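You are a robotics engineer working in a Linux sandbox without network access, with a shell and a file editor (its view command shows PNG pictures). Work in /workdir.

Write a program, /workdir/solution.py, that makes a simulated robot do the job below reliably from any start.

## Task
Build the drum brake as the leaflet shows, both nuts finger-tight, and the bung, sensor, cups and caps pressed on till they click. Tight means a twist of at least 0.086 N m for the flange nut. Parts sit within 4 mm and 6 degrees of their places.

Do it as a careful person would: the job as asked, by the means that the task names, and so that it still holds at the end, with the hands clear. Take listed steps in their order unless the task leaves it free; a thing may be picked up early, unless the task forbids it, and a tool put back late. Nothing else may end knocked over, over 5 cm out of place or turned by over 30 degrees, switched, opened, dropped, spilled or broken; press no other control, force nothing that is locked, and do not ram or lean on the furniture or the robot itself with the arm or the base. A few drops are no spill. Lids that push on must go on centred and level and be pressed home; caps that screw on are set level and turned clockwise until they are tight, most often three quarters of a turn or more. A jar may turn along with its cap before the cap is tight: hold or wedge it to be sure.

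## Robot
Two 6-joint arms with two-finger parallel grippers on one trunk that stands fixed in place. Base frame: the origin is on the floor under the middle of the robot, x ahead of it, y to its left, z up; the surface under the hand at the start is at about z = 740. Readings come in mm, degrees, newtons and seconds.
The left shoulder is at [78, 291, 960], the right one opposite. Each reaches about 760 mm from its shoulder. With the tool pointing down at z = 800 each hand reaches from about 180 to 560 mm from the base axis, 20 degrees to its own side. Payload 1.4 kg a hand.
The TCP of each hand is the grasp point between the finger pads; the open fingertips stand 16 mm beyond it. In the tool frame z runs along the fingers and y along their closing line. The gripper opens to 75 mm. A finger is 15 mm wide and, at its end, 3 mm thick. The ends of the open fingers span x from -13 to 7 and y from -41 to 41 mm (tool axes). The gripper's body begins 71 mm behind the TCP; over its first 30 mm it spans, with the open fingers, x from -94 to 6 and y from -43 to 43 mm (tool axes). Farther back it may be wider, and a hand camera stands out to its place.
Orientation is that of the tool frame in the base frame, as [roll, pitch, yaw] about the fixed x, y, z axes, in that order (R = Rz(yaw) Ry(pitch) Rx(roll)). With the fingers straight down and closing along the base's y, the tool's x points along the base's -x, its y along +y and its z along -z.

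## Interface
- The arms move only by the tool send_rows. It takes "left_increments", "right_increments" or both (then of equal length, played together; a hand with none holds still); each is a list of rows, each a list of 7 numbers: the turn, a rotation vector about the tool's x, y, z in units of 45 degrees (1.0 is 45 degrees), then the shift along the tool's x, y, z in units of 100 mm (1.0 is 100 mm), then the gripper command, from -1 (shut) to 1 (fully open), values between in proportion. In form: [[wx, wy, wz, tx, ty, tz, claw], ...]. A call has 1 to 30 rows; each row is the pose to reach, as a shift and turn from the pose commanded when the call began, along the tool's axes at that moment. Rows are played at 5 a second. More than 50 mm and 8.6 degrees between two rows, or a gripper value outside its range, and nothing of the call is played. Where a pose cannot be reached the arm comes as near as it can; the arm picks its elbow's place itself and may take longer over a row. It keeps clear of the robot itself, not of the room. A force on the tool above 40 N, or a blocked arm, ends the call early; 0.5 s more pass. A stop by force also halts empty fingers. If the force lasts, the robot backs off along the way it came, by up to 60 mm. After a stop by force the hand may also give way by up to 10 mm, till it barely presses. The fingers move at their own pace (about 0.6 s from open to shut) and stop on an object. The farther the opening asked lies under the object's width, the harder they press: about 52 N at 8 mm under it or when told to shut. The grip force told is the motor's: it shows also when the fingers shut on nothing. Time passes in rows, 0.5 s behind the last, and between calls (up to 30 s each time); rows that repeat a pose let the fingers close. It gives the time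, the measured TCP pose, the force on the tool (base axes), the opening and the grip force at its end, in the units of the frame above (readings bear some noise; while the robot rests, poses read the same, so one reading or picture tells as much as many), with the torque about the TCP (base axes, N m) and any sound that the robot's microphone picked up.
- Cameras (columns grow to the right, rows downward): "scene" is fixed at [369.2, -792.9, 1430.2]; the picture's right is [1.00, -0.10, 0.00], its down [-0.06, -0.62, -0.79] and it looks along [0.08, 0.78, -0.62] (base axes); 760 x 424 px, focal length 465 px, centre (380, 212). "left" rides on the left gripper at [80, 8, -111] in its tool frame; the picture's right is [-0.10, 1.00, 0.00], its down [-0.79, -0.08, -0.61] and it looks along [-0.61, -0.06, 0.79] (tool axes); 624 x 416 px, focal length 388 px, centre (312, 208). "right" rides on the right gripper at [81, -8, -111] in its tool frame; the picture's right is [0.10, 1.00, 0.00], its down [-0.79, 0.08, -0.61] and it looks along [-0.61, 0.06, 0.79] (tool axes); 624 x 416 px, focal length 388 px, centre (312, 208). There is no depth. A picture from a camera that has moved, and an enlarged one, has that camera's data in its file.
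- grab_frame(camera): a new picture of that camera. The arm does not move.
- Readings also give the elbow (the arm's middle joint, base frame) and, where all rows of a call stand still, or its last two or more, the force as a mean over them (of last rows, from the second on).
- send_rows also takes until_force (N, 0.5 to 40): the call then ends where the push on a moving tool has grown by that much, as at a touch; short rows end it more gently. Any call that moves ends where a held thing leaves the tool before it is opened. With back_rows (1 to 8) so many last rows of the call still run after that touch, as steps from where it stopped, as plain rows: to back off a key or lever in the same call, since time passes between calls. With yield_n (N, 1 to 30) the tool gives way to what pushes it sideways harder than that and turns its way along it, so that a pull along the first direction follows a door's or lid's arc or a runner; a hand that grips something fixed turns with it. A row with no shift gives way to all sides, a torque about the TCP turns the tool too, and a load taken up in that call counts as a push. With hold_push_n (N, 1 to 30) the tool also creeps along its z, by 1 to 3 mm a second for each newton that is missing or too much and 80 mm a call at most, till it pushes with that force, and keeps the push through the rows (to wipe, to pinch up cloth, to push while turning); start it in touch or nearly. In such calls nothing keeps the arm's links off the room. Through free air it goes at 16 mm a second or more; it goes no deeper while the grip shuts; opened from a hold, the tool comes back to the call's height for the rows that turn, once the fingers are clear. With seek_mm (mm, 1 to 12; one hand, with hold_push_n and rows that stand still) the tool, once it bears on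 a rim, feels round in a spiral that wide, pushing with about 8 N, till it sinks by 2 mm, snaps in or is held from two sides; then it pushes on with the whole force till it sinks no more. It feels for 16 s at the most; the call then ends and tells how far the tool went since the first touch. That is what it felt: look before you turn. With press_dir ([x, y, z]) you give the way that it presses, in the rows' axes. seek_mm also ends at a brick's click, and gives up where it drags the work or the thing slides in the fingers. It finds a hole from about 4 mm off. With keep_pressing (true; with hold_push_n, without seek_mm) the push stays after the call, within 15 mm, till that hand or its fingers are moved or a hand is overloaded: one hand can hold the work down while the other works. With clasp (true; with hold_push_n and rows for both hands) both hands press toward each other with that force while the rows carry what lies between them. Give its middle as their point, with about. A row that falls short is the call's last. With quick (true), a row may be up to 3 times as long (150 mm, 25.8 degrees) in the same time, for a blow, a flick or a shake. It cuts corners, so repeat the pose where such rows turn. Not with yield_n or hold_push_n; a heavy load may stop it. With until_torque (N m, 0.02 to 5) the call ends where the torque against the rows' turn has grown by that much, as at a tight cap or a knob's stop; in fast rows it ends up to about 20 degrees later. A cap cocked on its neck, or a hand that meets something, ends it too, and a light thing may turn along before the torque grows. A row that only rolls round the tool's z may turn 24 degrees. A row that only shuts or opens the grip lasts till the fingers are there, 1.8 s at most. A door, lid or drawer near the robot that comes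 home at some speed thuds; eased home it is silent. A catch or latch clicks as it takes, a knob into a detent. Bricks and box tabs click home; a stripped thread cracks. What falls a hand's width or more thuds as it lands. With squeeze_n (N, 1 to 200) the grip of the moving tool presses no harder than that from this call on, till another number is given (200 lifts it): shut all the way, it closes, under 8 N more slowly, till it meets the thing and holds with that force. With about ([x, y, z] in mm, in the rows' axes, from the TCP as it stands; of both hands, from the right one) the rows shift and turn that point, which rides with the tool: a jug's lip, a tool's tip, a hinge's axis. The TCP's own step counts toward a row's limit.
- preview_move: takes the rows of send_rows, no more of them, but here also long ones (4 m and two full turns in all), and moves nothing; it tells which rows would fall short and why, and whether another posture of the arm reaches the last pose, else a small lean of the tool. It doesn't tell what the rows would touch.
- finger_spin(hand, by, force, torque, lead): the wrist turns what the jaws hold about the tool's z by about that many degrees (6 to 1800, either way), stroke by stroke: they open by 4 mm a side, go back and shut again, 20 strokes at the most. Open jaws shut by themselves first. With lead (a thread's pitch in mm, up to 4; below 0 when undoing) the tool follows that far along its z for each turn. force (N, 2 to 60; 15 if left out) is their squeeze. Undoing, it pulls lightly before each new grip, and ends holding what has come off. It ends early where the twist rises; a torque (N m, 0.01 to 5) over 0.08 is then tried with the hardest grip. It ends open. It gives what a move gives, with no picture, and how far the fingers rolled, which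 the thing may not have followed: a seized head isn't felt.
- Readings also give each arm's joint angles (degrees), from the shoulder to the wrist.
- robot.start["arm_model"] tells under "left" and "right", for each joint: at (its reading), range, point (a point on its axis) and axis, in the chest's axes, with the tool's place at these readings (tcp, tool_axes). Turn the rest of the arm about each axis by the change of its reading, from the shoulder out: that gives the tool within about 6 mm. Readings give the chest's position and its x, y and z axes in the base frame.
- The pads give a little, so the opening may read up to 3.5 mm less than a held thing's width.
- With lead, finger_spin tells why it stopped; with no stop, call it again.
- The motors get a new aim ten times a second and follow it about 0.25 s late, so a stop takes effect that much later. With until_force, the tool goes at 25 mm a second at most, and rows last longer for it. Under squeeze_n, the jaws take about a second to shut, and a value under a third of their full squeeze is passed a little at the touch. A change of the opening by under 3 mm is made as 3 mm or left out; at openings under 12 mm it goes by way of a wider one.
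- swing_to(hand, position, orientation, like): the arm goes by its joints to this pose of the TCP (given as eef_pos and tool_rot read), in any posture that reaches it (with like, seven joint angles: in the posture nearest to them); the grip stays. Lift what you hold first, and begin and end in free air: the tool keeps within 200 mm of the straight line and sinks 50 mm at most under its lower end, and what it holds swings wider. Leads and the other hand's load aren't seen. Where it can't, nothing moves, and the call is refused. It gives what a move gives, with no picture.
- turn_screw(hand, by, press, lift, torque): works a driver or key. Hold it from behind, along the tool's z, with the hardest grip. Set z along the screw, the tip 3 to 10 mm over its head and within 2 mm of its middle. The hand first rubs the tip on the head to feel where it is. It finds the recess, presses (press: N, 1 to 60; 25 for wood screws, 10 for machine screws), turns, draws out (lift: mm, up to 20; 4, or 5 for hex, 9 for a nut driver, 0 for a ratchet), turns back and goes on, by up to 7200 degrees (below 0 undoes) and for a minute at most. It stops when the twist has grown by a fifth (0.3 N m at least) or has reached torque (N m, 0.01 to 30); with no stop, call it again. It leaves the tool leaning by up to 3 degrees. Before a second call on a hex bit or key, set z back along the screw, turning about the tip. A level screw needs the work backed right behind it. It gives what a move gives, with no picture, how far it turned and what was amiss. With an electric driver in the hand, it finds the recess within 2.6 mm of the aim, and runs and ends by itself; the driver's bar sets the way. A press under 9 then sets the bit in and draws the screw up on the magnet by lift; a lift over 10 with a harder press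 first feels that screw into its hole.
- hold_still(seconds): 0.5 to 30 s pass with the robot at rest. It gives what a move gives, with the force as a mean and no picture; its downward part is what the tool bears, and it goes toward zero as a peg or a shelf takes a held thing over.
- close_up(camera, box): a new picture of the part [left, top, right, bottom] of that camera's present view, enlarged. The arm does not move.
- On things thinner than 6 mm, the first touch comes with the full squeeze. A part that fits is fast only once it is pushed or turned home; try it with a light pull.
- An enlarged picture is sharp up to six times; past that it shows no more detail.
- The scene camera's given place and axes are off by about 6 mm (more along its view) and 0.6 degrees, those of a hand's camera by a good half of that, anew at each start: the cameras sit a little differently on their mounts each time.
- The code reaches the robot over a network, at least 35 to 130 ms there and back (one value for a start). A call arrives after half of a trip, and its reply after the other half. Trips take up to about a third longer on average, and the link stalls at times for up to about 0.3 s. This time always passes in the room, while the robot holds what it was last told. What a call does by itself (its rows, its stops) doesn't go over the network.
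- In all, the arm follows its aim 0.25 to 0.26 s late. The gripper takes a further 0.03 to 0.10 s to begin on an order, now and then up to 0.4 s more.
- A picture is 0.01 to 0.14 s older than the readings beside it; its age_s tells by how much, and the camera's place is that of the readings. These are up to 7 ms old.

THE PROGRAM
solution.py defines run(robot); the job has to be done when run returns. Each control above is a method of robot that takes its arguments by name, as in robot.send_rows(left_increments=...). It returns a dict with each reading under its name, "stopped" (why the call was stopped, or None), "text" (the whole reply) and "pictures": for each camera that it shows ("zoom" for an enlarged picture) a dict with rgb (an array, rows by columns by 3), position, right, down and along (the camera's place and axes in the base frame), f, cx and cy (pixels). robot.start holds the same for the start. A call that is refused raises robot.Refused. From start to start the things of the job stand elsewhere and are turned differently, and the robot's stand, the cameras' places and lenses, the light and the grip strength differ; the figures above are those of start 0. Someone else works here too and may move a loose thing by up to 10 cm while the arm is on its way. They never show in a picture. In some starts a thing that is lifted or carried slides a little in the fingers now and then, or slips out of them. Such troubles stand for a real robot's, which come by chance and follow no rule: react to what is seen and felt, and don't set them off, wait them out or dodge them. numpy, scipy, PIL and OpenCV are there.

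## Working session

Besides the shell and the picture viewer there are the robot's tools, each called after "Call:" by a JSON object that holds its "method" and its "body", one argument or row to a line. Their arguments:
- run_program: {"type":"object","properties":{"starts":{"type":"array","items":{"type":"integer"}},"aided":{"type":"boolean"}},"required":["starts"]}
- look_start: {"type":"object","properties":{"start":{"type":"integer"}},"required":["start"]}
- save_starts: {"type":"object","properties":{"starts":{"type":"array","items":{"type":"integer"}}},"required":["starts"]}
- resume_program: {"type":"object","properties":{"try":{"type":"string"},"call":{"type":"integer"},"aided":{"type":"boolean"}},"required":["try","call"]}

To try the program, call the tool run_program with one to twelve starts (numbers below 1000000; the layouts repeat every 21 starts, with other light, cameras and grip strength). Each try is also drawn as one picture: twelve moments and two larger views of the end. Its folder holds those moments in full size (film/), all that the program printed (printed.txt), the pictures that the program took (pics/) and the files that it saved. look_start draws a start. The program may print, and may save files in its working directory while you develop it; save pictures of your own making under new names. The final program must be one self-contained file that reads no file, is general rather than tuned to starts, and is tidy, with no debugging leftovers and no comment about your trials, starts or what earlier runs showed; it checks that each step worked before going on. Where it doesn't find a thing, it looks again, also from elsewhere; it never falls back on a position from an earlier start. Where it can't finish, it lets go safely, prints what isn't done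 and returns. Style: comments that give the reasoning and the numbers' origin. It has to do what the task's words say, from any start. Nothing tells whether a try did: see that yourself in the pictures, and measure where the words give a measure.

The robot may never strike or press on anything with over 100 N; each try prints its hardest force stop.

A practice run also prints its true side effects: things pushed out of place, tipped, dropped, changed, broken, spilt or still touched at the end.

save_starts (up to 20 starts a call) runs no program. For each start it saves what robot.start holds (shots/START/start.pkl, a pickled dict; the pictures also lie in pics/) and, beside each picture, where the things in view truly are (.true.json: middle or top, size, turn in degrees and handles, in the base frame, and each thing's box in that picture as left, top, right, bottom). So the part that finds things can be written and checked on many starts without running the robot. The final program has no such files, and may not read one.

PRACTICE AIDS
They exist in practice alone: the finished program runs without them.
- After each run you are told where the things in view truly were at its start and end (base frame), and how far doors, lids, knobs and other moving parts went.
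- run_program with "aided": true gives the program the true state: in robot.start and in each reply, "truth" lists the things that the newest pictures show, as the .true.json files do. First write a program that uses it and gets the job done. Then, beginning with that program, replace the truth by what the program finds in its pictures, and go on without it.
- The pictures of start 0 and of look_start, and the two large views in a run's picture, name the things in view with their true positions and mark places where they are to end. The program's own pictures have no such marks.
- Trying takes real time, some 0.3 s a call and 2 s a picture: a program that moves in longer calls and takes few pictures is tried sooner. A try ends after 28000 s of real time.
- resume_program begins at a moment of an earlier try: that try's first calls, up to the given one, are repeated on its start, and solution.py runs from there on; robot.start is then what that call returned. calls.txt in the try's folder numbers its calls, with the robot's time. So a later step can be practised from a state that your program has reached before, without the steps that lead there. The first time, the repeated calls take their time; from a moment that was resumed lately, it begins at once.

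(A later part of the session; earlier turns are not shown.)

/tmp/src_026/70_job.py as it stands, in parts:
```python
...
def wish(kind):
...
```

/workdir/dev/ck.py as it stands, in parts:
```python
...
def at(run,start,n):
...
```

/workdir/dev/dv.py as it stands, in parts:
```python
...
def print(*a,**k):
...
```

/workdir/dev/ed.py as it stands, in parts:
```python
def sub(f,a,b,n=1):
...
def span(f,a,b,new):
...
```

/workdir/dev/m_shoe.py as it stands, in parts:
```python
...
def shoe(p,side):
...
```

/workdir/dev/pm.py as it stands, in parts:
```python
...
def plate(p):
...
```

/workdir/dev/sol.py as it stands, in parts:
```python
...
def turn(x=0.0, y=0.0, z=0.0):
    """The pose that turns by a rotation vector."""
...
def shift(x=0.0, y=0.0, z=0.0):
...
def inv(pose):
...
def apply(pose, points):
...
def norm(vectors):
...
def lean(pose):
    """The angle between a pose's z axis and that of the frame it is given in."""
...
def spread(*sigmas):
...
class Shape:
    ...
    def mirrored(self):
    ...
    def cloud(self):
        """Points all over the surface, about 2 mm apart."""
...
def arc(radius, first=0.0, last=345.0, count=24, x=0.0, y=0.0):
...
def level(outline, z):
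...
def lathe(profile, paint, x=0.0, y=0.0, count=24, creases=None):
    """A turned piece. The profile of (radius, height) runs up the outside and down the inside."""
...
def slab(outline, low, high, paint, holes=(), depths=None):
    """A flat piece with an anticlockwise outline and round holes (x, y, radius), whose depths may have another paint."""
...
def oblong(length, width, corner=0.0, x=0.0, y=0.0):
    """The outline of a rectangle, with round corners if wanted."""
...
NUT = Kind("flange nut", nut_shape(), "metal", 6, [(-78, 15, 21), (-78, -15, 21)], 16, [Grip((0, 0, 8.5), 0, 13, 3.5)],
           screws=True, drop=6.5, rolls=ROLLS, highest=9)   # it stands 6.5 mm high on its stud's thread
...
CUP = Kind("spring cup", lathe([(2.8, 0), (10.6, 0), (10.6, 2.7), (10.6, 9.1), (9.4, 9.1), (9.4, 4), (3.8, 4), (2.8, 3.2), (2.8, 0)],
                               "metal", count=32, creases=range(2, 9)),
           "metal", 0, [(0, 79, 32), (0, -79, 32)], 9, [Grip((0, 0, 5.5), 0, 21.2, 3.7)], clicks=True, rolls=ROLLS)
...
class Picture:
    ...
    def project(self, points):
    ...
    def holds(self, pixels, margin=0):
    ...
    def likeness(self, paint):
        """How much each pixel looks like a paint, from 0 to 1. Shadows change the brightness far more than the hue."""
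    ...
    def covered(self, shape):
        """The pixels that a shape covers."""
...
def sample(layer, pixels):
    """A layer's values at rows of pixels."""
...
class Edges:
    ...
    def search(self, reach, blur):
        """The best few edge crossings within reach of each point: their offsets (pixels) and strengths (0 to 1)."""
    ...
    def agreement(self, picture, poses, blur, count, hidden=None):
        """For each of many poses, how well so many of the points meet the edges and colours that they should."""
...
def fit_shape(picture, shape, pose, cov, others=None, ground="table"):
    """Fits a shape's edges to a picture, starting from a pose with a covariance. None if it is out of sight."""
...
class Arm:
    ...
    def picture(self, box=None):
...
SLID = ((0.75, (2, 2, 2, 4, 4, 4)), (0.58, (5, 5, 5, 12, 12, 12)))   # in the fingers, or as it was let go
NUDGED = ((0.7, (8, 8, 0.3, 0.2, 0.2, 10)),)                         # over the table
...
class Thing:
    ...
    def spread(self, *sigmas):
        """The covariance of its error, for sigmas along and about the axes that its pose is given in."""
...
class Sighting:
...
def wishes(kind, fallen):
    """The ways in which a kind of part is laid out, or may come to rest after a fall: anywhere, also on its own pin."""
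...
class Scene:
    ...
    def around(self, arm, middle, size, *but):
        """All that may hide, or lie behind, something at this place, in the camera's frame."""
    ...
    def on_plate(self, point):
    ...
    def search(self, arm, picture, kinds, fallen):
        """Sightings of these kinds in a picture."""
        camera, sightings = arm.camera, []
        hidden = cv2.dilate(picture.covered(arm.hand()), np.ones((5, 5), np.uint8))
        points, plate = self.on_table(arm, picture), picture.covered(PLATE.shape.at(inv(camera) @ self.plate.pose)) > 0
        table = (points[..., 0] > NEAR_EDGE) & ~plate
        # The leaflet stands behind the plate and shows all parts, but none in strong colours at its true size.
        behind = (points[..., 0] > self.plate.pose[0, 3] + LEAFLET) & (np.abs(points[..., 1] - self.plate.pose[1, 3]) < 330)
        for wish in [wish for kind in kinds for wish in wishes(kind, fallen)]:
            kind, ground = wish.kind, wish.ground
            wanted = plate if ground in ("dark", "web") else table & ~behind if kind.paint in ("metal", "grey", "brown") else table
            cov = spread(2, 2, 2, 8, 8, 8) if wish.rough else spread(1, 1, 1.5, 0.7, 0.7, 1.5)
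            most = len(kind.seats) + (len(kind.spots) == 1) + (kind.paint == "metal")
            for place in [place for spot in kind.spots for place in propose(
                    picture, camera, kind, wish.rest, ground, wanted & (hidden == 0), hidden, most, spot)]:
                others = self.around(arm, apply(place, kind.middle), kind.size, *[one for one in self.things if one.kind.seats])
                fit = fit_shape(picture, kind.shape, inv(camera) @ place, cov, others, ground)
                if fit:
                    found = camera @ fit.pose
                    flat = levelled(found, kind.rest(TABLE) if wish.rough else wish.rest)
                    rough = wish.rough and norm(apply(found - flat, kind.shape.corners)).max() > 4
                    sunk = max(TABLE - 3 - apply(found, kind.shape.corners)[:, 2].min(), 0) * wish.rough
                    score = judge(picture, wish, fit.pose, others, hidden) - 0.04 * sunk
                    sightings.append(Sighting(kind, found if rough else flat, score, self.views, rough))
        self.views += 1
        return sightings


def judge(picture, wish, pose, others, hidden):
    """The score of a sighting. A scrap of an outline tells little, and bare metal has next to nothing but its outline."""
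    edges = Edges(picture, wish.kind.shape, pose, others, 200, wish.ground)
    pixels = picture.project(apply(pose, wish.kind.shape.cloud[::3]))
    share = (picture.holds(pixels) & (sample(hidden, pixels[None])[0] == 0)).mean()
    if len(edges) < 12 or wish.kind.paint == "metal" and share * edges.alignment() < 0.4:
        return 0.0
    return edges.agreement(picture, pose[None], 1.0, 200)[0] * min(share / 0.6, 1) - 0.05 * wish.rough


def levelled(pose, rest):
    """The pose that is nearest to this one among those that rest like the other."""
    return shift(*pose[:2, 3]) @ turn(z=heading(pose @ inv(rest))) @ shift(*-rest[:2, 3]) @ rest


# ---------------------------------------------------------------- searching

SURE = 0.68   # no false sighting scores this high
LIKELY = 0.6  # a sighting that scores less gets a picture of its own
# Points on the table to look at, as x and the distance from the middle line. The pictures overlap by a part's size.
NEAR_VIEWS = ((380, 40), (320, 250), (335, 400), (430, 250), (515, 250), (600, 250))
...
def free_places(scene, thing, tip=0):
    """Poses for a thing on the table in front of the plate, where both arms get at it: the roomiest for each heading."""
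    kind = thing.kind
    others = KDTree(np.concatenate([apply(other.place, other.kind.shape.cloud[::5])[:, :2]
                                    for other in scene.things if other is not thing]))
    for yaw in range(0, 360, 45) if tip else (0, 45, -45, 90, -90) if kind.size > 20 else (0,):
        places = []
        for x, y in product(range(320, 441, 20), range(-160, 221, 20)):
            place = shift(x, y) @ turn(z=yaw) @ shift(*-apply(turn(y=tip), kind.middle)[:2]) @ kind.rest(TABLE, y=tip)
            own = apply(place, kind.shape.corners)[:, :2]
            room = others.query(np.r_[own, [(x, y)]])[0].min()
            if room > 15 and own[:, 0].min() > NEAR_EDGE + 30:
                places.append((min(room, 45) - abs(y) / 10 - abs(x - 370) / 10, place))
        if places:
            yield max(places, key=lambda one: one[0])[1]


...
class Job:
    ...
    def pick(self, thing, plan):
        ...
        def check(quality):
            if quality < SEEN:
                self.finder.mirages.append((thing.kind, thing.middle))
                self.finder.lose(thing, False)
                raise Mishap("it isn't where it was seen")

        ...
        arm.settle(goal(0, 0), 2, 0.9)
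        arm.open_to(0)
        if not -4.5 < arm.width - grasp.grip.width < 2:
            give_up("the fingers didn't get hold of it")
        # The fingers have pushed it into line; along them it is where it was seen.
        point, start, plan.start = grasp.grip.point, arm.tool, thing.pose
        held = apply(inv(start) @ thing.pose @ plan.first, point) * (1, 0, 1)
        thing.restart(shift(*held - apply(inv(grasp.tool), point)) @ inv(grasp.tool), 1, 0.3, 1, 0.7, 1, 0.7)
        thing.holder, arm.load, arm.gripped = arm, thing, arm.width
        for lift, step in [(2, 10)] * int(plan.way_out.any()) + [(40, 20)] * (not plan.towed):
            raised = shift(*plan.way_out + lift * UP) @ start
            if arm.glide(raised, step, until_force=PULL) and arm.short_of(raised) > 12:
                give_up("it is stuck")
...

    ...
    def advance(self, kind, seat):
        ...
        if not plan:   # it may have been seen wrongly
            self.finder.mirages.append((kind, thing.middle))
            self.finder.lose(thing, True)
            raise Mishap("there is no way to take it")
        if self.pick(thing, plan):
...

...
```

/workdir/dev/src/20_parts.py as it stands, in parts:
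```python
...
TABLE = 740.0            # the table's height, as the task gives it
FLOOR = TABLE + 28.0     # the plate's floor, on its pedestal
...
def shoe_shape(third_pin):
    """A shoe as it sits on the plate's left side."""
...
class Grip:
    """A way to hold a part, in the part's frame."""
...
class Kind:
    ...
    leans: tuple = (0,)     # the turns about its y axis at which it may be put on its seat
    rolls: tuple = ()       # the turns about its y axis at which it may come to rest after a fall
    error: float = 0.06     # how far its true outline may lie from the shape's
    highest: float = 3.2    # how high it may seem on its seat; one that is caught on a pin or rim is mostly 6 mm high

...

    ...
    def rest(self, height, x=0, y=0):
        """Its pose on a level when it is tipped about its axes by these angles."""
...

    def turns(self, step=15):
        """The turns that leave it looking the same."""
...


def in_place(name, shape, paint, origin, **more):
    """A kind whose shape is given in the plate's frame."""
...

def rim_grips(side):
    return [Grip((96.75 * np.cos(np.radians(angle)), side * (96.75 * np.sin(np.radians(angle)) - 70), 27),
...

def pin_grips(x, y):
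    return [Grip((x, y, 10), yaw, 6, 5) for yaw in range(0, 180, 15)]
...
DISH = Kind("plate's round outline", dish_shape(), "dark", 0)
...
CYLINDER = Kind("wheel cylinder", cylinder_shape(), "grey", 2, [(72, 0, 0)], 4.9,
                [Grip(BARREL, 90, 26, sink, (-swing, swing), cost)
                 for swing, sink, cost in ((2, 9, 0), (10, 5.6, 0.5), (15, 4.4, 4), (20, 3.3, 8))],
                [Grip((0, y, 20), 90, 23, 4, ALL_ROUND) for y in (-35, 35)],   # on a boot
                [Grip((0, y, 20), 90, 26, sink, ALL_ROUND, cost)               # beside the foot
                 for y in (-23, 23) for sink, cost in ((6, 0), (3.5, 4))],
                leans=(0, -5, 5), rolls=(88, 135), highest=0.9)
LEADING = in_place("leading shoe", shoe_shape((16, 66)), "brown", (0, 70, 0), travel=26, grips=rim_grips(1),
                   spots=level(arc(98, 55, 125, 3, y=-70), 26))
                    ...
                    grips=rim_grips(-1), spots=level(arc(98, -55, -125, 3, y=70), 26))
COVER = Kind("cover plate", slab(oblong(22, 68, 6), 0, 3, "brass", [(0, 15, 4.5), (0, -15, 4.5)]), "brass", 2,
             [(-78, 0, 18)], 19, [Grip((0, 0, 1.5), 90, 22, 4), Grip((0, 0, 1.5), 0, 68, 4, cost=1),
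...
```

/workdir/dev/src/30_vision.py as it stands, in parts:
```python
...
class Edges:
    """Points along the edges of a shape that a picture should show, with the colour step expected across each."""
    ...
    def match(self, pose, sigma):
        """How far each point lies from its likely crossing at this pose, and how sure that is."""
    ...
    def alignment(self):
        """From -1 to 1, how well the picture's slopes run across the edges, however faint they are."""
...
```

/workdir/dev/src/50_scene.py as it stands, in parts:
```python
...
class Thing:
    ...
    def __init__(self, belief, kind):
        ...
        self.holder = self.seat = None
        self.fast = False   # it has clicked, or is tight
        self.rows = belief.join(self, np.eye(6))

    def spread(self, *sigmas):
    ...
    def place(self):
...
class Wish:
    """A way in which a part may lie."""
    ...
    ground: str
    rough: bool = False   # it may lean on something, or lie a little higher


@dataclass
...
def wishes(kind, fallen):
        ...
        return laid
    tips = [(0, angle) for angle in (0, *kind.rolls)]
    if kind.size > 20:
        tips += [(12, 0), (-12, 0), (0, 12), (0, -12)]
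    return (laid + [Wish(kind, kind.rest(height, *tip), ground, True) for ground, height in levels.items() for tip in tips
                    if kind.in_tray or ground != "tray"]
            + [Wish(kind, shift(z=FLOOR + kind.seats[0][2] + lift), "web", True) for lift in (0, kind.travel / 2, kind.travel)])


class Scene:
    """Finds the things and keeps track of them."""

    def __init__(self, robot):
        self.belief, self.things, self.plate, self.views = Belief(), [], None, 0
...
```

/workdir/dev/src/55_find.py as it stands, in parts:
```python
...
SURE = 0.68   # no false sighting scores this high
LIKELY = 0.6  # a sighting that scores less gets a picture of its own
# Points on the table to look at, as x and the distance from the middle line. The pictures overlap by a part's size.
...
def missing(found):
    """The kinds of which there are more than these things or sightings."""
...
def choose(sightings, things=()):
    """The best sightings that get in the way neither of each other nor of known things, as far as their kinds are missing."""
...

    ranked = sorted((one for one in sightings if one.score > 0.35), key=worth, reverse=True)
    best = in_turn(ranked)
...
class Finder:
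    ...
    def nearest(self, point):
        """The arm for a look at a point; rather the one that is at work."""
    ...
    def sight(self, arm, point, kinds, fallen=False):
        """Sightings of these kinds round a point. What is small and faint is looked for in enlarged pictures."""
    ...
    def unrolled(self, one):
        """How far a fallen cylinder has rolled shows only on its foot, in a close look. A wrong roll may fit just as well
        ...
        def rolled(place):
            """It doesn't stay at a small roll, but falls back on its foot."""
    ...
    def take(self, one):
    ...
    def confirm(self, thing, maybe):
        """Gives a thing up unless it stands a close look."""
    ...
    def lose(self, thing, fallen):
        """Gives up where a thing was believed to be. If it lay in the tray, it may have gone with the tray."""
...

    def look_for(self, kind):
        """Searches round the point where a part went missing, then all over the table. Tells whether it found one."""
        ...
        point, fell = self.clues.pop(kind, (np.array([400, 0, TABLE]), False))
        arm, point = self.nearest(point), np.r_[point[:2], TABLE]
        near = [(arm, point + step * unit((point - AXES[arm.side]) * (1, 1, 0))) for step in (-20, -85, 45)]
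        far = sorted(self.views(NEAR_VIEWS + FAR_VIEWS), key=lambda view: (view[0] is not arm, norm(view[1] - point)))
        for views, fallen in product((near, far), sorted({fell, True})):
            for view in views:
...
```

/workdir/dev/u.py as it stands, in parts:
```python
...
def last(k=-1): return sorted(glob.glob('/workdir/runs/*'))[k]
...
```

```bash
cd /workdir/dev; python3 lg.py 49 40 8 8 -v | awk '/slipped/{p=1} p' | grep -v "backing pl" | head -34 | cut -c1-120; echo; python3 lg.py 49 44 12 12 -v | grep -v "backing pl" | head -50 | cut -c1-120;  python3 lg.py 49 44 11 11 | grep "DROP\|PRINT\|FOUND\|CONFIRM\|plan" | cut -c1-100 | head -20
```

```text
PRINT 474 flange nut: it has slipped out of the fingers
475 travel l by [-27.4 26.9 55.6] miss [0.4 -2.4 0.1] 0.4 f[-0.7 1.6 0.0] w75.0
FOUND flange nut [578.6 105.5 794.7] 79 126 score 0.53 rough
479 travel l by [143.7 114.7 2.5] miss [0.3 0.5 -1.2] 0.8 f[2.0 0.2 -0.4] w75.0
 see flange nut q0.23
 OFF [125.0 86.2 9.2 131.7 10.7 -43.7]
481 travel l by [-23.6 -61.1 2.4] miss [1.4 1.0 -0.9] 0.5 f[0.4 -0.9 -0.6] w75.0
 see flange nut q0.30
 OFF [125.0 86.1 9.2 131.7 10.6 -43.7]
CONFIRM flange nut False [578.6 105.5 794.7] 79 126
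483 travel l by [-161.5 -21.1 -2.8] miss [0.2 -0.1 -1.2] 1.1 f[2.9 -1.3 -0.1] w75.0
FOUND flange nut [420.8 31.5 795.1] 3 62 score 0.65 rough
487 travel l by [56.7 1.3 9.7] miss [-0.8 -1.3 -0.7] 0.8 f[3.0 -0.5 0.7] w75.0
 see flange nut q0.41 moved [-4.3 -6.0 3.9 -6.7 13.4 -0.7]
 OFF [-46.3 1.4 5.2 -14.0 74.9 8.1]
489 travel l by [-43.4 -55.8 3.6] miss [-0.2 1.0 -1.3] 0.6 f[2.1 -2.4 0.2] w75.0
 see flange nut q0.58 moved [2.0 -1.4 0.1 7.2 -14.4 -0.7]
 OFF [-44.1 0.3 4.9 -7.1 60.7 4.3]
CONFIRM flange nut False [417.3 24.5 797.1] 0 61
491 travel l by [57.0 -1.0 -16.4] miss [-0.1 -0.8 1.2] 0.8 f[-2.6 1.6 -0.8] w75.0
FOUND flange nut [672.4 94.3 749.3] 56 38 score 0.72 rough
495 travel l by [188.2 127.9 -47.8] miss [0.1 0.4 4.1] 0.7 f[0.1 -0.3 0.2] w75.0
 see flange nut q0.23
 OFF [213.4 68.8 -44.2 -25.6 27.5 -6.7]
497 travel l by [-22.8 -61.5 -4.7] miss [1.5 1.8 2.9] 0.5 f[-4.0 2.2 -0.1] w75.0
 see flange nut q0.00
 OFF [213.4 68.7 -44.1 -25.6 27.5 -6.7]
CONFIRM flange nut False [672.4 94.3 749.3] 56 38
499 travel l by [-222.3 -20.8 49.5] miss [1.8 2.2 -1.4] 1.1 f[-0.7 0.5 -0.8] w75.0
FOUND flange nut [363.7 0.8 745.9] 41 0 score 0.48
503 travel l by [-10.4 -24.1 -39.4] miss [-0.8 0.7 -1.7] 0.9 f[1.8 -0.9 -0.3] w75.0
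 see flange nut q0.39
 OFF [-92.6 -22.5 -49.5 0.1 -0.1 -19.3]
505 travel l by [-44.3 -47.2 4.4] miss [0.8 0.4 -1.3] 0.6 f[0.3 -1.2 0.3] w75.0

===== 12 spring cup
plan spring cup [358.5 1.7 749.3] 121 143 NONE None
WAY OUT spring cup ('right cost 4.7 to', array([363.2, -3.2, 750.6]), 'lean 90 sink 3.7')
801 travel l by [-243.8 257.0 69.8] miss [-2.4 -2.1 -3.1] 0.1 f[1.2 0.1 0.2] w33.4
802 travel r by [69.1 361.3 -118.6] miss [1.2 -1.1 0.1] 0.4 f[-0.5 -0.4 1.4] w32.8
 see spring cup q0.50 moved [0.7 -2.9 -0.2 -0.4 0.9 0.7]
804 glide r by [-1.1 6.5 -32.6] miss [-0.3 -0.1 -0.4] 0.3 f[-0.4 -0.9 0.4] w32.8
 see spring cup q0.47 moved [-0.5 1.0 -0.9 -0.2 0.3 0.2]
806 glide r by [-0.3 1.1 -17.6] miss [0.7 -0.8 0.5] 0.2 f[-1.0 0.2 1.3] w32.8 {'until_force': 9.0}
807 glide r by [-0.6 0.7 -0.8] miss [1.4 -0.0 -0.8] 0.1 f[0.2 0.6 0.7] w32.8
808 send r [361.2 -8.3 761.5] r-106 tw0.01 f[-1.2 -0.4 1.9] w20.4
809 glide r by [0.0 0.0 40.0] miss [0.6 0.4 -2.8] 0.1 f[0.0 -0.5 -0.7] w20.4 {'until_force': 20.0}
 see spring cup q0.63 moved [-1.2 -1.0 4.3 -1.6 21.9 7.8]
812 travel r by [3.3 -0.6 -15.9] miss [-0.5 -1.3 1.5] 0.7 f[0.2 0.6 0.2] w20.4
 see spring cup q0.77
 OFF [-170.5 41.8 -27.0 -102.6 40.5 100.0]
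814 glide r by [0.3 -0.7 -16.7] miss [-0.5 0.9 -0.5] 0.6 f[0.1 -0.6 1.0] w20.4
815 glide r by [0.5 -0.9 -15.5] miss [-1.4 1.8 12.0] 1.0 f[-1.6 -0.6 -0.8] w20.4 STOP row 3 changed by as much as was as
816 send r [366.0 -7.3 765.5] r110 tw-0.01 f[-2.2 -0.4 0.1] w41.4
817 glide r by [0.0 0.0 45.0] miss [-1.4 -0.9 -2.9] 0.4 f[-0.1 -0.3 -0.3] w41.4
 TRUTH after release [607.0, 40.0, 785.0] -90.0 0
818 travel r by [-33.2 -17.4 94.4] miss [1.5 -3.2 -2.9] 0.3 f[-0.6 -0.8 0.4] w75.0
FOUND spring cup [573.1 -72.7 750.8] -88 87 score 1.01 rough
822 travel r by [183.9 -29.0 -37.0] miss [4.6 3.2 -0.8] 0.6 f[-2.3 -2.2 0.1] w75.0
 see spring cup q0.83 moved [6.1 7.2 6.8 -15.0 -3.6 -0.6]
 OFF [46.7 -17.9 -42.1 57.4 64.0 -42.1]
824 travel r by [19.9 -59.6 5.4] miss [1.3 0.1 -5.0] 0.6 f[0.4 -0.8 -0.9] w75.0
 see spring cup q0.28
 OFF [46.5 -18.0 -42.1 57.0 64.6 -42.9]
CONFIRM spring cup True [581.6 -67.6 758.2] -87 84
LOOKED for spring cup True calls 8 cpu 19
plan spring cup [579.9 -63.4 757.7] -87 84 NONE None
WAY OUT spring cup None
PRINT 825 spring cup: there is no way to take it
826 travel r by [-36.5 17.4 29.8] miss [3.7 -0.5 -1.2] 0.7 f[0.3 -0.2 -0.8] w75.0
FOUND spring cup [644.1 -21.6 748.5] -37 103 score 0.90 rough
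830 travel r by [53.1 75.9 -46.3] miss [2.0 -0.3 0.6] 0.4 f[-0.2 -0.7 1.1] w75.0
 see spring cup q0.00
 OFF [114.4 21.7 -50.1 -122.7 25.3 93.0]
832 travel r by [26.3 -59.0 0.7] miss [0.9 -1.1 1.2] 0.2 f[-0.6 0.4 1.2] w75.0
 see spring cup q0.44 moved [1.2 2.6 3.3 2.1 -16.1 -0.0]
 OFF [114.7 24.8 -47.1 -27.0 -84.2 -25.3]
CONFIRM spring cup False [644.4 -18.3 752.8] 167 87
834 travel r by [-118.8 -33.5 52.9] miss [0.4 -3.3 -3.1] 0.4 f[-0.8 -1.1 0.1] w75.0
FOUND spring cup [433.5 -27.2 778.7] 24 64 score 0.67 rough
838 travel r by [-81.4 103.5 -0.9] miss [-1.3 -1.9 -4.6] 0.6 f[1.8 1.8 -0.5] w75.0
 see spring cup q0.51 moved [1.8 6.9 3.1 1.4 -4.8 0.0]
 OFF [-101.8 22.6 -20.8 -21.8 54.6 11.4]
840 travel r by [42.3 -43.2 9.3] miss [2.8 -0.4 -0.3] 0.7 f[-2.1 -1.4 -0.8] w75.0
 see spring cup q0.64 moved [-3.4 -5.1 -1.4 -0.7 2.5 -0.9]
plan spring cup [417.1 -221.2 740.0] -0 0 right cost 3.1 lean 0 w21 in 0 out 0 (array([-0.0, -0.0, 2
plan spring cup [463.3 -330.7 740.0] 0 0 right cost 3.1 lean 0 w21 in 0 out 0 (array([-0.0, -0.0, 3.
plan spring cup [361.2 0.2 740.0] 0 0 left cost 1.4 lean 16 w21 in 0 out 0 (array([16.0, 0.1, 0.3]),
plan spring cup [463.3 -330.7 740.0] 0 0 right cost 3.1 lean 12 w21 in 0 out 0 (array([12.0, 0.9, 4.
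DROP spring cup 2 17
PRINT 747 spring cup: it has slipped out of the fingers
FOUND spring cup [358.6 2.1 750.9] 122 141 score 0.92 rough
CONFIRM spring cup True [359.6 -0.9 745.6] 121 143
plan spring cup [463.3 -330.7 740.0] 0 0 right cost 3.1 lean 12 w21 in 0 out 0 (array([12.0, 0.9, 4.
plan spring cup [358.5 1.6 749.3] 121 143 NONE None
plan spring cup [361.0 81.0 740.0] -1 0 left cost 1.4 lean 16 w21 in 0 out 0 (array([15.9, 1.5, 5.4]
plan spring cup [358.5 1.6 749.3] 121 144 NONE NoneTraceback (most recent call last):
  File "/workdir/dev/lg.py", line 12, in <module>
    if v or re.search(r'=====|plan|PRINT|FOUND|CONFIRM|LOOKED|PUSH|DROP|TEXT|STOP|Error|OFF|wriggle',l): print(l[:260 if 'TEXT' in l else 170])
                                                                                                         ~~~~~^^^^^^^^^^^^^^^^^^^^^^^^^^^^^^^^^
BrokenPipeError: [Errno 32] Broken pipe
Traceback (most recent call last):
  File "/workdir/dev/lg.py", line 12, in <module>
    if v or re.search(r'=====|plan|PRINT|FOUND|CONFIRM|LOOKED|PUSH|DROP|TEXT|STOP|Error|OFF|wriggle',l): print(l[:260 if 'TEXT' in l else 170])
                                                                                                         ~~~~~^^^^^^^^^^^^^^^^^^^^^^^^^^^^^^^^^
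BrokenPipeError: [Errno 32] Broken pipe
```

```bash
cd /workdir/dev; (timeout 200 python3 rs.py 49 40 476 477 478 484 485 486 &  timeout 200 python3 rs.py 49 44 819 820 821; wait) 2>&1 | tail -4; cat > h9.py <<'E'
from ck import *
import time
np.set_printoptions(suppress=True,precision=0,linewidth=200)
ims=[]
for s,ns,kind,true in ((40,(477,478,485,486),NUT,(365,2,748)),(44,(820,821),CUP,(364,-4,748))):
  for n in ns:
    job,arm,pic=at(49,s,n); sc=job.scene
    t=time.time(); f=sorted(sc.search(arm,pic,[kind],True),key=lambda x:-x.score)
    print(s,n,'%.1fs'%(time.time()-t),'top',[(*map(int,x.middle),round(float(x.score),2)) for x in f[:4]])
    print('    true',[(*map(int,x.middle),int(lean(x.place)),round(float(x.score),2)) for x in f if norm(x.middle-true)<14][:5])
    ims.append(cv2.resize(pic.rgb[...,::-1],(416,277)))
cv2.imwrite('/tmp/a.png',np.vstack([np.hstack(ims[:3]),np.hstack(ims[3:])]))
E
python3 h9.py
```

```text
ok
flange nut: it has slipped out of the fingers
ok
40 477 14.8s top [(365, 3, 747, 0.49), (364, 4, 748, 0.49), (363, 0, 745, 0.47), (364, 4, 747, 0.47)]
    true [(365, 3, 747, 100, 0.49), (364, 4, 748, 28, 0.49), (363, 0, 745, 0, 0.47), (364, 4, 747, 15, 0.47), (364, 0, 745, 0, 0.42)]
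40 478 17.9s top [(578, 105, 794, 0.53), (607, 114, 778, 0.46), (561, 166, 745, 0.0), (482, 154, 745, 0.0)]
    true []
40 485 9.8s top [(420, 31, 795, 0.65), (428, 22, 778, 0.59), (418, 28, 797, 0.53), (427, 24, 778, 0.49)]
    true [(363, 0, 745, 0, 0.46), (362, 0, 749, 68, 0.46), (362, -1, 749, 114, 0.46), (363, 4, 748, 24, 0.42), (364, 0, 745, 0, 0.4)]
40 486 17.0s top [(467, 146, 795, 0.56), (470, 144, 794, 0.53), (505, 141, 776, 0.5), (490, 156, 745, 0.0)]
    true []
44 820 13.3s top [(573, -72, 750, 1.01), (486, -81, 751, 0.76), (469, -81, 773, 0.73), (453, -81, 792, 0.71)]
    true [(355, -4, 748, 152, 0.4), (351, -4, 744, 0, 0.0), (352, -4, 744, 0, 0.0), (353, 1, 750, 88, 0.0)]
44 821 4.4s top [(409, 52, 751, 0.55), (357, -5, 749, 0.51), (278, 124, 748, 0.5), (278, 115, 749, 0.5)]
    true [(357, -5, 749, 92, 0.51), (352, -9, 751, 59, 0.48), (353, -5, 752, 128, 0.47), (352, -5, 744, 0, 0.44), (353, 0, 746, 153, 0.37)]
```

View /tmp/a.png

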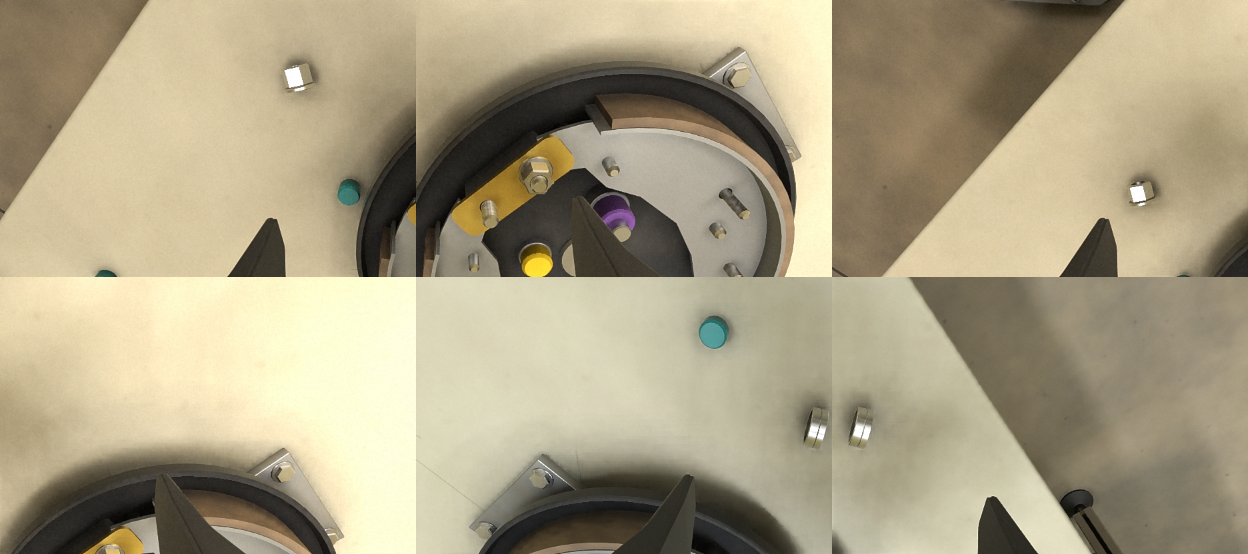

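```bash
cd /workdir/dev; (timeout 280 python3 rs.py 49 40 504 506 >/dev/null 2>&1 &) ; cat > h9.py <<'E'
from ck import *
import time,sol
np.set_printoptions(suppress=True,precision=0,linewidth=200)
info=[]
J=sol.judge
def judge2(picture,wish,pose,others,hidden):
    s=J(picture,wish,pose,others,hidden)
    e=Edges(picture,wish.kind.shape,pose,others,200,wish.ground); w=Edges(picture,wish.kind.shape,pose,None,200,wish.ground)
    q=0
    if len(e)>=12: e.search(4.5,1.0); q=e.match(pose,1.0)[1].mean()
    info.append((round(len(e)*e.gap/max(len(w)*w.gap,1),2),round(float(q),2),round(float(e.alignment()),2) if len(e)>=12 else 0,wish.ground)); return s
sol.judge=judge2
for s,ns,kind,true in ((40,(477,478,485),NUT,(365,2,748)),(44,(820,821),CUP,(360,-4,748))):
  for n in ns:
    job,arm,pic=at(49,s,n); sc=job.scene; info.clear()
    f=sc.search(arm,pic,[kind],True); f=sorted(zip(f,info),key=lambda x:-x[0].score)
    print(s,n)
    for x,i in f[:7]:
        if x.score>0.35: print('   ','TRUE' if norm(x.middle-true)<14 else '    ',x.middle,int(lean(x.place)),'%.2f'%x.score,'vis,q,align',*i)
E
python3 h9.py; sed -n 126,158p src/30_vision.py | cut -c1-150; grep -n "def plate_shape" -A14 src/20_parts.py | cut -c1-170
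```

```text
40 477
    TRUE [366.   4. 748.] 100 0.49 vis,q,align 1.0 0.65 0.57 table
    TRUE [365.   4. 749.] 28 0.49 vis,q,align 1.0 0.54 0.52 table
    TRUE [364.   1. 746.] 0 0.47 vis,q,align 1.0 0.49 0.43 table
    TRUE [365.   4. 748.] 15 0.47 vis,q,align 1.0 0.47 0.47 table
    TRUE [364.   0. 746.] 0 0.42 vis,q,align 1.0 0.54 0.44 table
    TRUE [366.   1. 749.] 122 0.42 vis,q,align 1.0 0.46 0.42 table
40 478
         [579. 106. 795.] 125 0.53 vis,q,align 1.0 0.47 0.42 web
         [607. 114. 779.] 61 0.46 vis,q,align 1.0 0.48 0.45 dark
40 485
         [421.  31. 795.] 62 0.65 vis,q,align 1.0 0.7 0.67 web
         [429.  23. 779.] 63 0.59 vis,q,align 0.96 0.64 0.55 dark
         [419.  29. 798.] 73 0.53 vis,q,align 1.0 0.66 0.57 web
         [427.  25. 778.] 74 0.49 vis,q,align 0.8 0.64 0.48 dark
    TRUE [364.   1. 746.] 0 0.46 vis,q,align 1.0 0.55 0.46 table
    TRUE [362.  -1. 749.] 68 0.46 vis,q,align 1.0 0.63 0.46 table
    TRUE [363.  -2. 749.] 114 0.46 vis,q,align 1.0 0.62 0.49 table
44 820
         [573. -73. 751.] 86 1.01 vis,q,align 0.51 0.86 0.97 table
         [487. -81. 751.] 46 0.76 vis,q,align 0.93 0.65 0.71 table
         [469. -82. 773.] 47 0.73 vis,q,align 1.0 0.66 0.68 dark
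         [454. -82. 793.] 50 0.71 vis,q,align 1.0 0.69 0.74 web
         [484. -72. 779.] 65 0.63 vis,q,align 0.91 0.74 0.75 dark
         [494. -76. 779.] 68 0.62 vis,q,align 0.91 0.71 0.69 dark
         [475. -83. 776.] 112 0.61 vis,q,align 1.0 0.69 0.59 dark
44 821
         [410.  52. 752.] 64 0.55 vis,q,align 1.0 0.43 0.53 table
    TRUE [357.  -6. 750.] 92 0.51 vis,q,align 1.0 0.39 0.42 table
         [279. 125. 749.] 145 0.50 vis,q,align 1.0 0.51 0.52 table
         [279. 115. 749.] 11 0.50 vis,q,align 1.0 0.51 0.53 table
    TRUE [352. -10. 752.] 59 0.48 vis,q,align 1.0 0.48 0.42 table
    TRUE [353.  -6. 752.] 128 0.47 vis,q,align 1.0 0.58 0.54 table
         [353. -17. 752.] 116 0.45 vis,q,align 1.0 0.4 0.43 table
        along = self.normals[:, None, ::-1] * (1.5 * blur, -1.5 * blur)
        colour = sum(sample(self.picture.smooth(blur), grid + k * along) for k in (-1, 0, 1)) / 3
        slope = (colour[:, 2:] - colour[:, :-2]) / (colour[:, 1:-1] + 25)
        score = np.where(self.steps.any(1)[:, None], (slope * self.steps[:, None]).sum(-1), norm(slope))
        before, here, after = score[:, :-2], score[:, 1:-1], score[:, 2:]
        offset = strides[2:-2] + blur * np.clip((before - after) / (2 * (before - 2 * here + after) - 1e-9), -0.5, 0.5)
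        # Grain gives slopes of about 0.02, the weakest true edges 0.05, most of them 0.2 and more.
        strength = np.where((here > before) & (here >= after) & (here > 0.02), here ** 2 / (here ** 2 + 0.1 ** 2), 0)
        best = np.argsort(-strength, 1)[:, :5]
        self.offset, self.strength = (np.take_along_axis(a, best, 1) for a in (offset, strength))

    def slope(self, pose):
        """How the points move across their edges, in pixels, with a twist of the pose."""
        points = apply(pose, self.points)
        pull = np.c_[self.normals, -(self.normals * points[:, :2]).sum(1) / points[:, 2]] * self.picture.focal / points[:, 2:]
        pull = pull @ pose[:3, :3]
        return np.c_[pull, np.cross(self.points, pull) * np.pi / 180]

    def match(self, pose, sigma):
        """How far each point lies from its likely crossing at this pose, and how sure that is."""
        moved = ((self.picture.project(apply(pose, self.points)) - self.pixels) * self.normals).sum(1)
        miss = self.offset - moved[:, None]
        weight = self.strength * np.exp(-0.5 * (miss / sigma) ** 2)
        total = weight.sum(1)
        return (weight * miss).sum(1) / (total + 1e-9), total / (total + 0.15)

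    def alignment(self):
        """From -1 to 1, how well the picture's slopes run across the edges, however faint they are."""
        right, down = (sample(layer, self.pixels[None])[0] for layer in self.picture.slopes(1.0))
        x, y = self.normals.T[..., None]
        across, along = norm(right * x + down * y) ** 2, norm(right * y - down * x) ** 2
        return ((across - along) / (across + along + 0.03 ** 2)).mean()

24:def plate_shape():
25-    shape = dish_shape()
26-    for x, y, outer, inner, top in ((-27, 29, 11, 7.15, 12.2), (-24, -22, 10, 6.2, 6.2)):
27-        shape += lathe([(outer, 0), (outer, top - 0.5), (outer - 0.5, top), (inner + 1.25, top), (inner, top - 1.25),
28-                        (inner, 0)], "dark light light light dark", x, y, creases=(1, 4))
29-    side = pin(-78, 15, 4, 0, 37) + pin(0, 79, 2.5, 0, 41)
30-    for x, y in ((-77, 34), (-12, 62), (72, 48)):
31-        side += lathe([(4.8, 0), (4.8, 14), (3.8, 15), (0, 15)], "post post dark", x, y, 18, (0, 2))
32-    outer, inner = oblong(33, 35, x=72), oblong(26.8, 28.8, x=72)
33-    socket = loft([level(outer, 0), level(outer, 6), level(inner, 6), level(inner, 0)], "dark light dark", (1, 2))
34-    pedestal = slab(oblong(84, 254), -28, -22, "grey") + sum(
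35-        lathe([(7, -22), (7, -16), (0, -16)], "metal", x, y, 6) for x in (-31, 31) for y in (-115, 115))
36-    return shape + side + side.mirrored() + socket + pedestal.plain()
37-
38-
```

```bash
cd /workdir/dev; python3 - <<'E'
from ed import *
F='/workdir/dev/src/55_find.py'
# --- parts
sub(K,'''    rolls: tuple = ()       # the turns about its y axis at which it may come to rest after a fall
''','''    rolls: tuple = ()       # the turns at which it may come to rest after a fall
    hinge: tuple = (0, 1)   # their axis
''')
sub(K,'''    def turns(self, step=15):''','''    def rolled(self, height, angle):
        """The same when it has rolled over by this angle."""
        return self.rest(height, *np.multiply(self.hinge, angle))

    def teeters(self, place):
        """Whether it would tip on from this pose, unless something held it up."""
        points = (self.shape.corners - self.middle) @ place[:3, :3].T
        heights = [-apply(turn(*tip), points)[:, 2].min() for tip in ((0, 0), (20, 0), (-20, 0), (0, 20), (0, -20))]
        return min(heights) < heights[0] - 0.5

    def turns(self, step=15):''')
span(K,'def rim_grips(side):','def pin_grips','''def shoe(name, shape, side):
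    """A shoe is held by its rim. One that has fallen may rock on its lining, and is then taken by its web."""
    grips = [Grip((96.75 * np.cos(np.radians(angle)), side * (96.75 * np.sin(np.radians(angle)) - 70), 27),
                  side * (angle - 90), 6.5, 7, cost=abs(angle - 90) / 15) for angle in range(70, 111, 10)]
    return in_place(name, shape, "brown", (0, side * 70, 0), travel=26, grips=grips, hinge=(-side, 0),
                    rights=grips + [Grip((-6, -side * 11, 16.5), 0, 3, 6, (-90, 90))],
                    spots=level(arc(98, side * 55, side * 125, 3, y=-side * 70), 26))


''')
span(K,'LEADING = in_place(','COVER = Kind','''LEADING = shoe("leading shoe", shoe_shape((16, 66)), 1)
TRAILING = shoe("trailing shoe", shoe_shape((-32, 54)).mirrored(), -1)
SHOES = (LEADING, TRAILING)
''')
# --- plan
sub(P,'''            place = shift(x, y) @ turn(z=yaw) @ shift(*-apply(turn(y=tip), kind.middle)[:2]) @ kind.rest(TABLE, y=tip)
''','''            place = shift(x, y) @ turn(z=yaw) @ shift(*-apply(rest, kind.middle)[:2]) @ rest
''')
sub(P,'''    kind = thing.kind
    others = KDTree''','''    kind, rest = thing.kind, thing.kind.rolled(TABLE, tip)
    others = KDTree''')
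# --- scene
sub(S,'''        self.fast = False   # it has clicked, or is tight
''','''        self.fast = False   # it has clicked, or is tight
        self.clue = None    # of the search that found it, until the fingers have proved it true
''')
sub(S,'''    rough: bool = False   # it may lean on something, or lie a little higher
''','''    rough: bool = False   # it may lean on something, or lie a little higher
    bare: tuple = None    # a spot of a shoe's bare steel, if that is to be looked for
''')
span(S,'''    tips = [(0, angle) for angle in (0, *kind.rolls)]''','class Scene:','''    tips = [(0, angle) for angle in (0, *kind.rolls)]
    if kind.size > 20:
        tips += [(12, 0), (-12, 0), (0, 12), (0, -12)]
    if kind in SHOES:   # seen from its inner side, or rocking on its lining, it shows next to no brown
        laid += [Wish(kind, kind.rolled(levels[ground], angle), ground, True, spot) for ground in ("table", "dark")
                 for angle, spot in ((0, (0, 0, 18)), (90, (0, -23.5 * kind.hinge[0], 25)))]
    return (laid + [Wish(kind, kind.rest(height, *tip), ground, True) for ground, height in levels.items() for tip in tips
                    if kind.in_tray or ground != "tray"]
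            + [Wish(kind, shift(z=FLOOR + kind.seats[0][2] + lift), "web", True) for lift in (0, kind.travel / 2, kind.travel)])


''')
E
git diff --stat 2>/dev/null; cat ed.py; grep -n "rim_grips\|(LEADING, TRAILING)\|propose(\|kind.paint" src/*.py | cut -c1-170; grep -n "class Scene" -B3 src/50_scene.py; grep -n "def pin_grips" -B3 src/20_parts.py; grep -n "^COVER" -B2 src/20_parts.py | cut -c1-80
```

```text
def sub(f,a,b,n=1):
    s=open(f).read(); assert s.count(a)>=1,(f,a)
    assert n!=1 or s.count(a)==1,(f,a,s.count(a))
    open(f,'w').write(s.replace(a,b))
def span(f,a,b,new):
    s=open(f).read(); i=s.index(a); j=s.index(b,i) if b else len(s); open(f,'w').write(s[:i]+new+s[j:])
G,K,V,A,S,P,J=['/workdir/dev/src/'+x+'.py' for x in('10_geo','20_parts','30_vision','40_arm','50_scene','60_plan','70_job')]
src/20_parts.py:212:SHOES = (LEADING, TRAILING)
src/30_vision.py:246:def propose(picture, camera, kind, rest, ground, wanted, hidden, most, spot=None):
src/30_vision.py:257:    colour = picture.likeness(kind.paint) * (1 - picture.likeness("table")) * (hidden == 0)
src/30_vision.py:259:    if kind.paint == "metal" and ground == "table":   # next to no colour at all, so the open table around it has to tell
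src/50_scene.py:197:        for place in propose(picture, arm.camera, DISH, shift(z=FLOOR), "table", wanted, hidden, 1):
src/50_scene.py:220:            wanted = plate if ground in ("dark", "web") else table & ~behind if kind.paint in ("metal", "grey", "brown") else table
src/50_scene.py:222:            most = len(kind.seats) + (len(kind.spots) == 1) + (kind.paint == "metal")
src/50_scene.py:223:            for place in [place for spot in kind.spots for place in propose(
src/50_scene.py:243:    if len(edges) < 12 or wish.kind.paint == "metal" and share * edges.alignment() < 0.4:
src/55_find.py:28:        alike, apart = one.kind.paint == other.kind.paint, norm(other.middle - one.middle)
src/55_find.py:44:               for one in best if one.kind in (LEADING, TRAILING)]
103-            + [Wish(kind, shift(z=FLOOR + kind.seats[0][2] + lift), "web", True) for lift in (0, kind.travel / 2, kind.travel)])
104-
105-
106:class Scene:
173-                    spots=level(arc(98, side * 55, side * 125, 3, y=-side * 70), 26))
174-
175-
176:def pin_grips(x, y):
211-TRAILING = shoe("trailing shoe", shoe_shape((-32, 54)).mirrored(), -1)
212-SHOES = (LEADING, TRAILING)
213:COVER = Kind("cover plate", slab(oblong(22, 68, 6), 0, 3, "brass", [(0, 15, 
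```

```bash
cd /workdir/dev; python3 - <<'E'
from ed import *
F='/workdir/dev/src/55_find.py'
sub(V,'''def propose(picture, camera, kind, rest, ground, wanted, hidden, most, spot=None):
    """The likeliest few poses of a part that rests like so on some level, with a spot of it over the wanted pixels."""''',
'''def propose(picture, camera, kind, rest, ground, wanted, hidden, most, paint, spot=None):
    """The likeliest few poses of a part that rests like so on some level, with a spot of its paint over the wanted pixels."""''')
sub(V,'colour = picture.likeness(kind.paint) *','colour = picture.likeness(paint) *')
sub(V,'if kind.paint == "metal" and ground == "table":','if paint == "metal" and ground == "table":')
sub(S,'"table", wanted, hidden, 1):','"table", wanted, hidden, 1, DISH.paint):')
span(S,'''        for wish in [wish for kind in kinds for wish in wishes(kind, fallen)]:''','def levelled(','''        for wish in [wish for kind in kinds for wish in wishes(kind, fallen)]:
            kind, ground = wish.kind, wish.ground
            wanted = plate if ground in ("dark", "web") else table & ~behind if kind.paint in ("metal", "grey", "brown") else table
            for thing in self.things:
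                if wish.bare and thing.kind in SHOES:   # its steel would crowd out that of the missing one
                    wanted = wanted & (picture.covered(thing.kind.shape.at(inv(camera) @ thing.place)) == 0)
            paint, spots = ("web", [wish.bare]) if wish.bare else (kind.paint, kind.spots)
            cov = spread(2, 2, 2, 8, 8, 8) if wish.rough else spread(1, 1, 1.5, 0.7, 0.7, 1.5)
            most = len(kind.seats) + (len(spots) == 1) + (paint == "metal")
            for place in [place for spot in spots for place in propose(
                    picture, camera, kind, wish.rest, ground, wanted & (hidden == 0), hidden, most, paint, spot)]:
                others = self.around(arm, apply(place, kind.middle), kind.size, *[one for one in self.things if one.kind.seats])
                fit = fit_shape(picture, kind.shape, inv(camera) @ place, cov, others, ground)
                if fit:
                    found = camera @ fit.pose
                    flat = levelled(found, kind.rest(TABLE) if wish.rough else wish.rest)
                    rough = wish.rough and norm(apply(found - flat, kind.shape.corners)).max() > 4
                    score = judge(picture, wish, fit.pose, others, hidden) - (self.oddness(kind, found) if wish.rough else 0)
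                    sightings.append(Sighting(kind, found if rough else flat, score, self.views, rough))
        self.views += 1
        return sightings

    def oddness(self, kind, place):
        """What a fallen part's score loses for lying in the table, in the air or on an edge, or where a bolt of the plate's
        stand would pass for it."""
        middle, gap = apply(place, kind.middle), apply(place, kind.shape.corners)[:, 2].min() - TABLE
        afloat = kind.size < 20 and gap > 15 and not self.on_plate(middle)
        teeters = kind.size < 20 and gap < 8 and kind.teeters(place)
        bolt = kind.paint == "metal" and norm(apply(self.plate.pose, BOLTS) - middle).min() < 22
        return 0.04 * max(-3 - gap, 0) + 0.4 * (afloat or bolt) + 0.08 * teeters


def judge(picture, wish, pose, others, hidden):
    """The score of a sighting. A scrap of an outline tells little, and bare metal has next to nothing but its outline."""
    edges = Edges(picture, wish.kind.shape, pose, others, 200, wish.ground)
    pixels = picture.project(apply(pose, wish.kind.shape.cloud[::3]))
    share = (picture.holds(pixels) & (sample(hidden, pixels[None])[0] == 0)).mean()
    if len(edges) < 12 or wish.kind.paint == "metal" and share * edges.alignment() < 0.4:
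        return 0.0
    return edges.agreement(picture, pose[None], 1.0, 200)[0] * min(share / 0.6, 1) - 0.05 * wish.rough


''')
sub(K,'''    pedestal = slab(oblong(84, 254), -28, -22, "grey") + sum(
        lathe([(7, -22), (7, -16), (0, -16)], "metal", x, y, 6) for x in (-31, 31) for y in (-115, 115))
''','''    pedestal = slab(oblong(84, 254), -28, -22, "grey") + sum(
        lathe([(7, z - 3), (7, z + 3), (0, z + 3)], "metal", x, y, 6) for x, y, z in BOLTS)
''')
sub(F,'if one.kind in (LEADING, TRAILING)]','if one.kind in SHOES]')
sub(F,'''    def look_for(self, kind):''','''    def dismiss(self, thing, fallen):
        """Takes a thing for seen wrongly. The search that found it starts again from its own clue."""
        self.mirages.append((thing.kind, thing.middle))
        self.lose(thing, fallen)
        if thing.clue:
            self.clues[thing.kind] = thing.clue

    def look_for(self, kind):''')
span(F,'''        for views, fallen in product((near, far), sorted({fell, True})):''','','''        # A fallen part may lie in any way, so that much else passes for it: unless it is known to have fallen, that comes last.
        for fallen, view in product(sorted({fell, True}), near + far):
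            sightings = self.sight(*view, [kind] if fallen else missing(scene.things), fallen)
            for one in sightings:
                if fell and one.score > FAINT:   # most parts stay within a hand's width of where they fall
                    one.score += 0.2 * np.exp(-norm((one.middle - point)[:2]) / 80)
            found = choose(sightings, scene.things)
            for one in [self.unrolled(one) for one in found] if fallen and kind is CYLINDER else found:
                thing = self.take(one)
                thing.clue = (point, fell) if fallen else None
                self.confirm(thing, SLID if one.rough else NUDGED)
            if sum(thing.kind is kind for thing in scene.things) > known:
                return True
        return False
''')
sub(F,'''        arm, point = self.nearest(point), np.r_[point[:2], TABLE]
''','''        arm, point, known = self.nearest(point), np.r_[point[:2], TABLE], sum(thing.kind is kind for thing in scene.things)
''')
sub(F,'if one.score > 0.35), key=worth','if one.score > FAINT), key=worth')
sub(F,'''LIKELY = 0.6 ''','''FAINT = 0.35  # no true one scores this low
LIKELY = 0.6 ''')
sub(J,'''                self.finder.mirages.append((thing.kind, thing.middle))
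                self.finder.lose(thing, False)
''','''                self.finder.dismiss(thing, False)
''')
sub(J,'''            self.finder.mirages.append((kind, thing.middle))
            self.finder.lose(thing, True)
''','''            self.finder.dismiss(thing, True)
''')
sub(J,'thing.holder, arm.load, arm.gripped = arm, thing, arm.width','thing.holder, thing.clue, arm.load, arm.gripped = arm, None, thing, arm.width')
E
sed -n 1,24p src/20_parts.py | cut -c1-150
```

```text
# ---------------------------------------------------------------- the brake's parts
# All sizes were measured in enlarged pictures of the parts, the seats in the leaflet's drawings. The plate's frame
# has its origin in the middle of the plate's floor and its x axis towards the wheel cylinder's socket.

TABLE = 740.0            # the table's height, as the task gives it
FLOOR = TABLE + 28.0     # the plate's floor, on its pedestal
RAILS = TABLE + 13.0     # the top of the rails that flat parts lie on in the tray
ALONG_Y = turn(x=-90)    # lays a turned piece down
BARREL = 20.0 * UP       # the middle of the wheel cylinder's barrel, over its foot


def shade(radius):
    """The darkness at the bottom of a deep hole."""
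    return lathe([(radius, 0.8), (0, 0.8)], "dark").plain()


def dish_shape():
    return (lathe([(113, -5.3), (113, 8.2), (110.7, 8.2), (110.7, 0), (0, 0)], "post dark post dark", count=72)
            + lathe([(15.7, 0), (15.7, 4.3), (0, 4.3)], "metal light", count=36))


def plate_shape():
```

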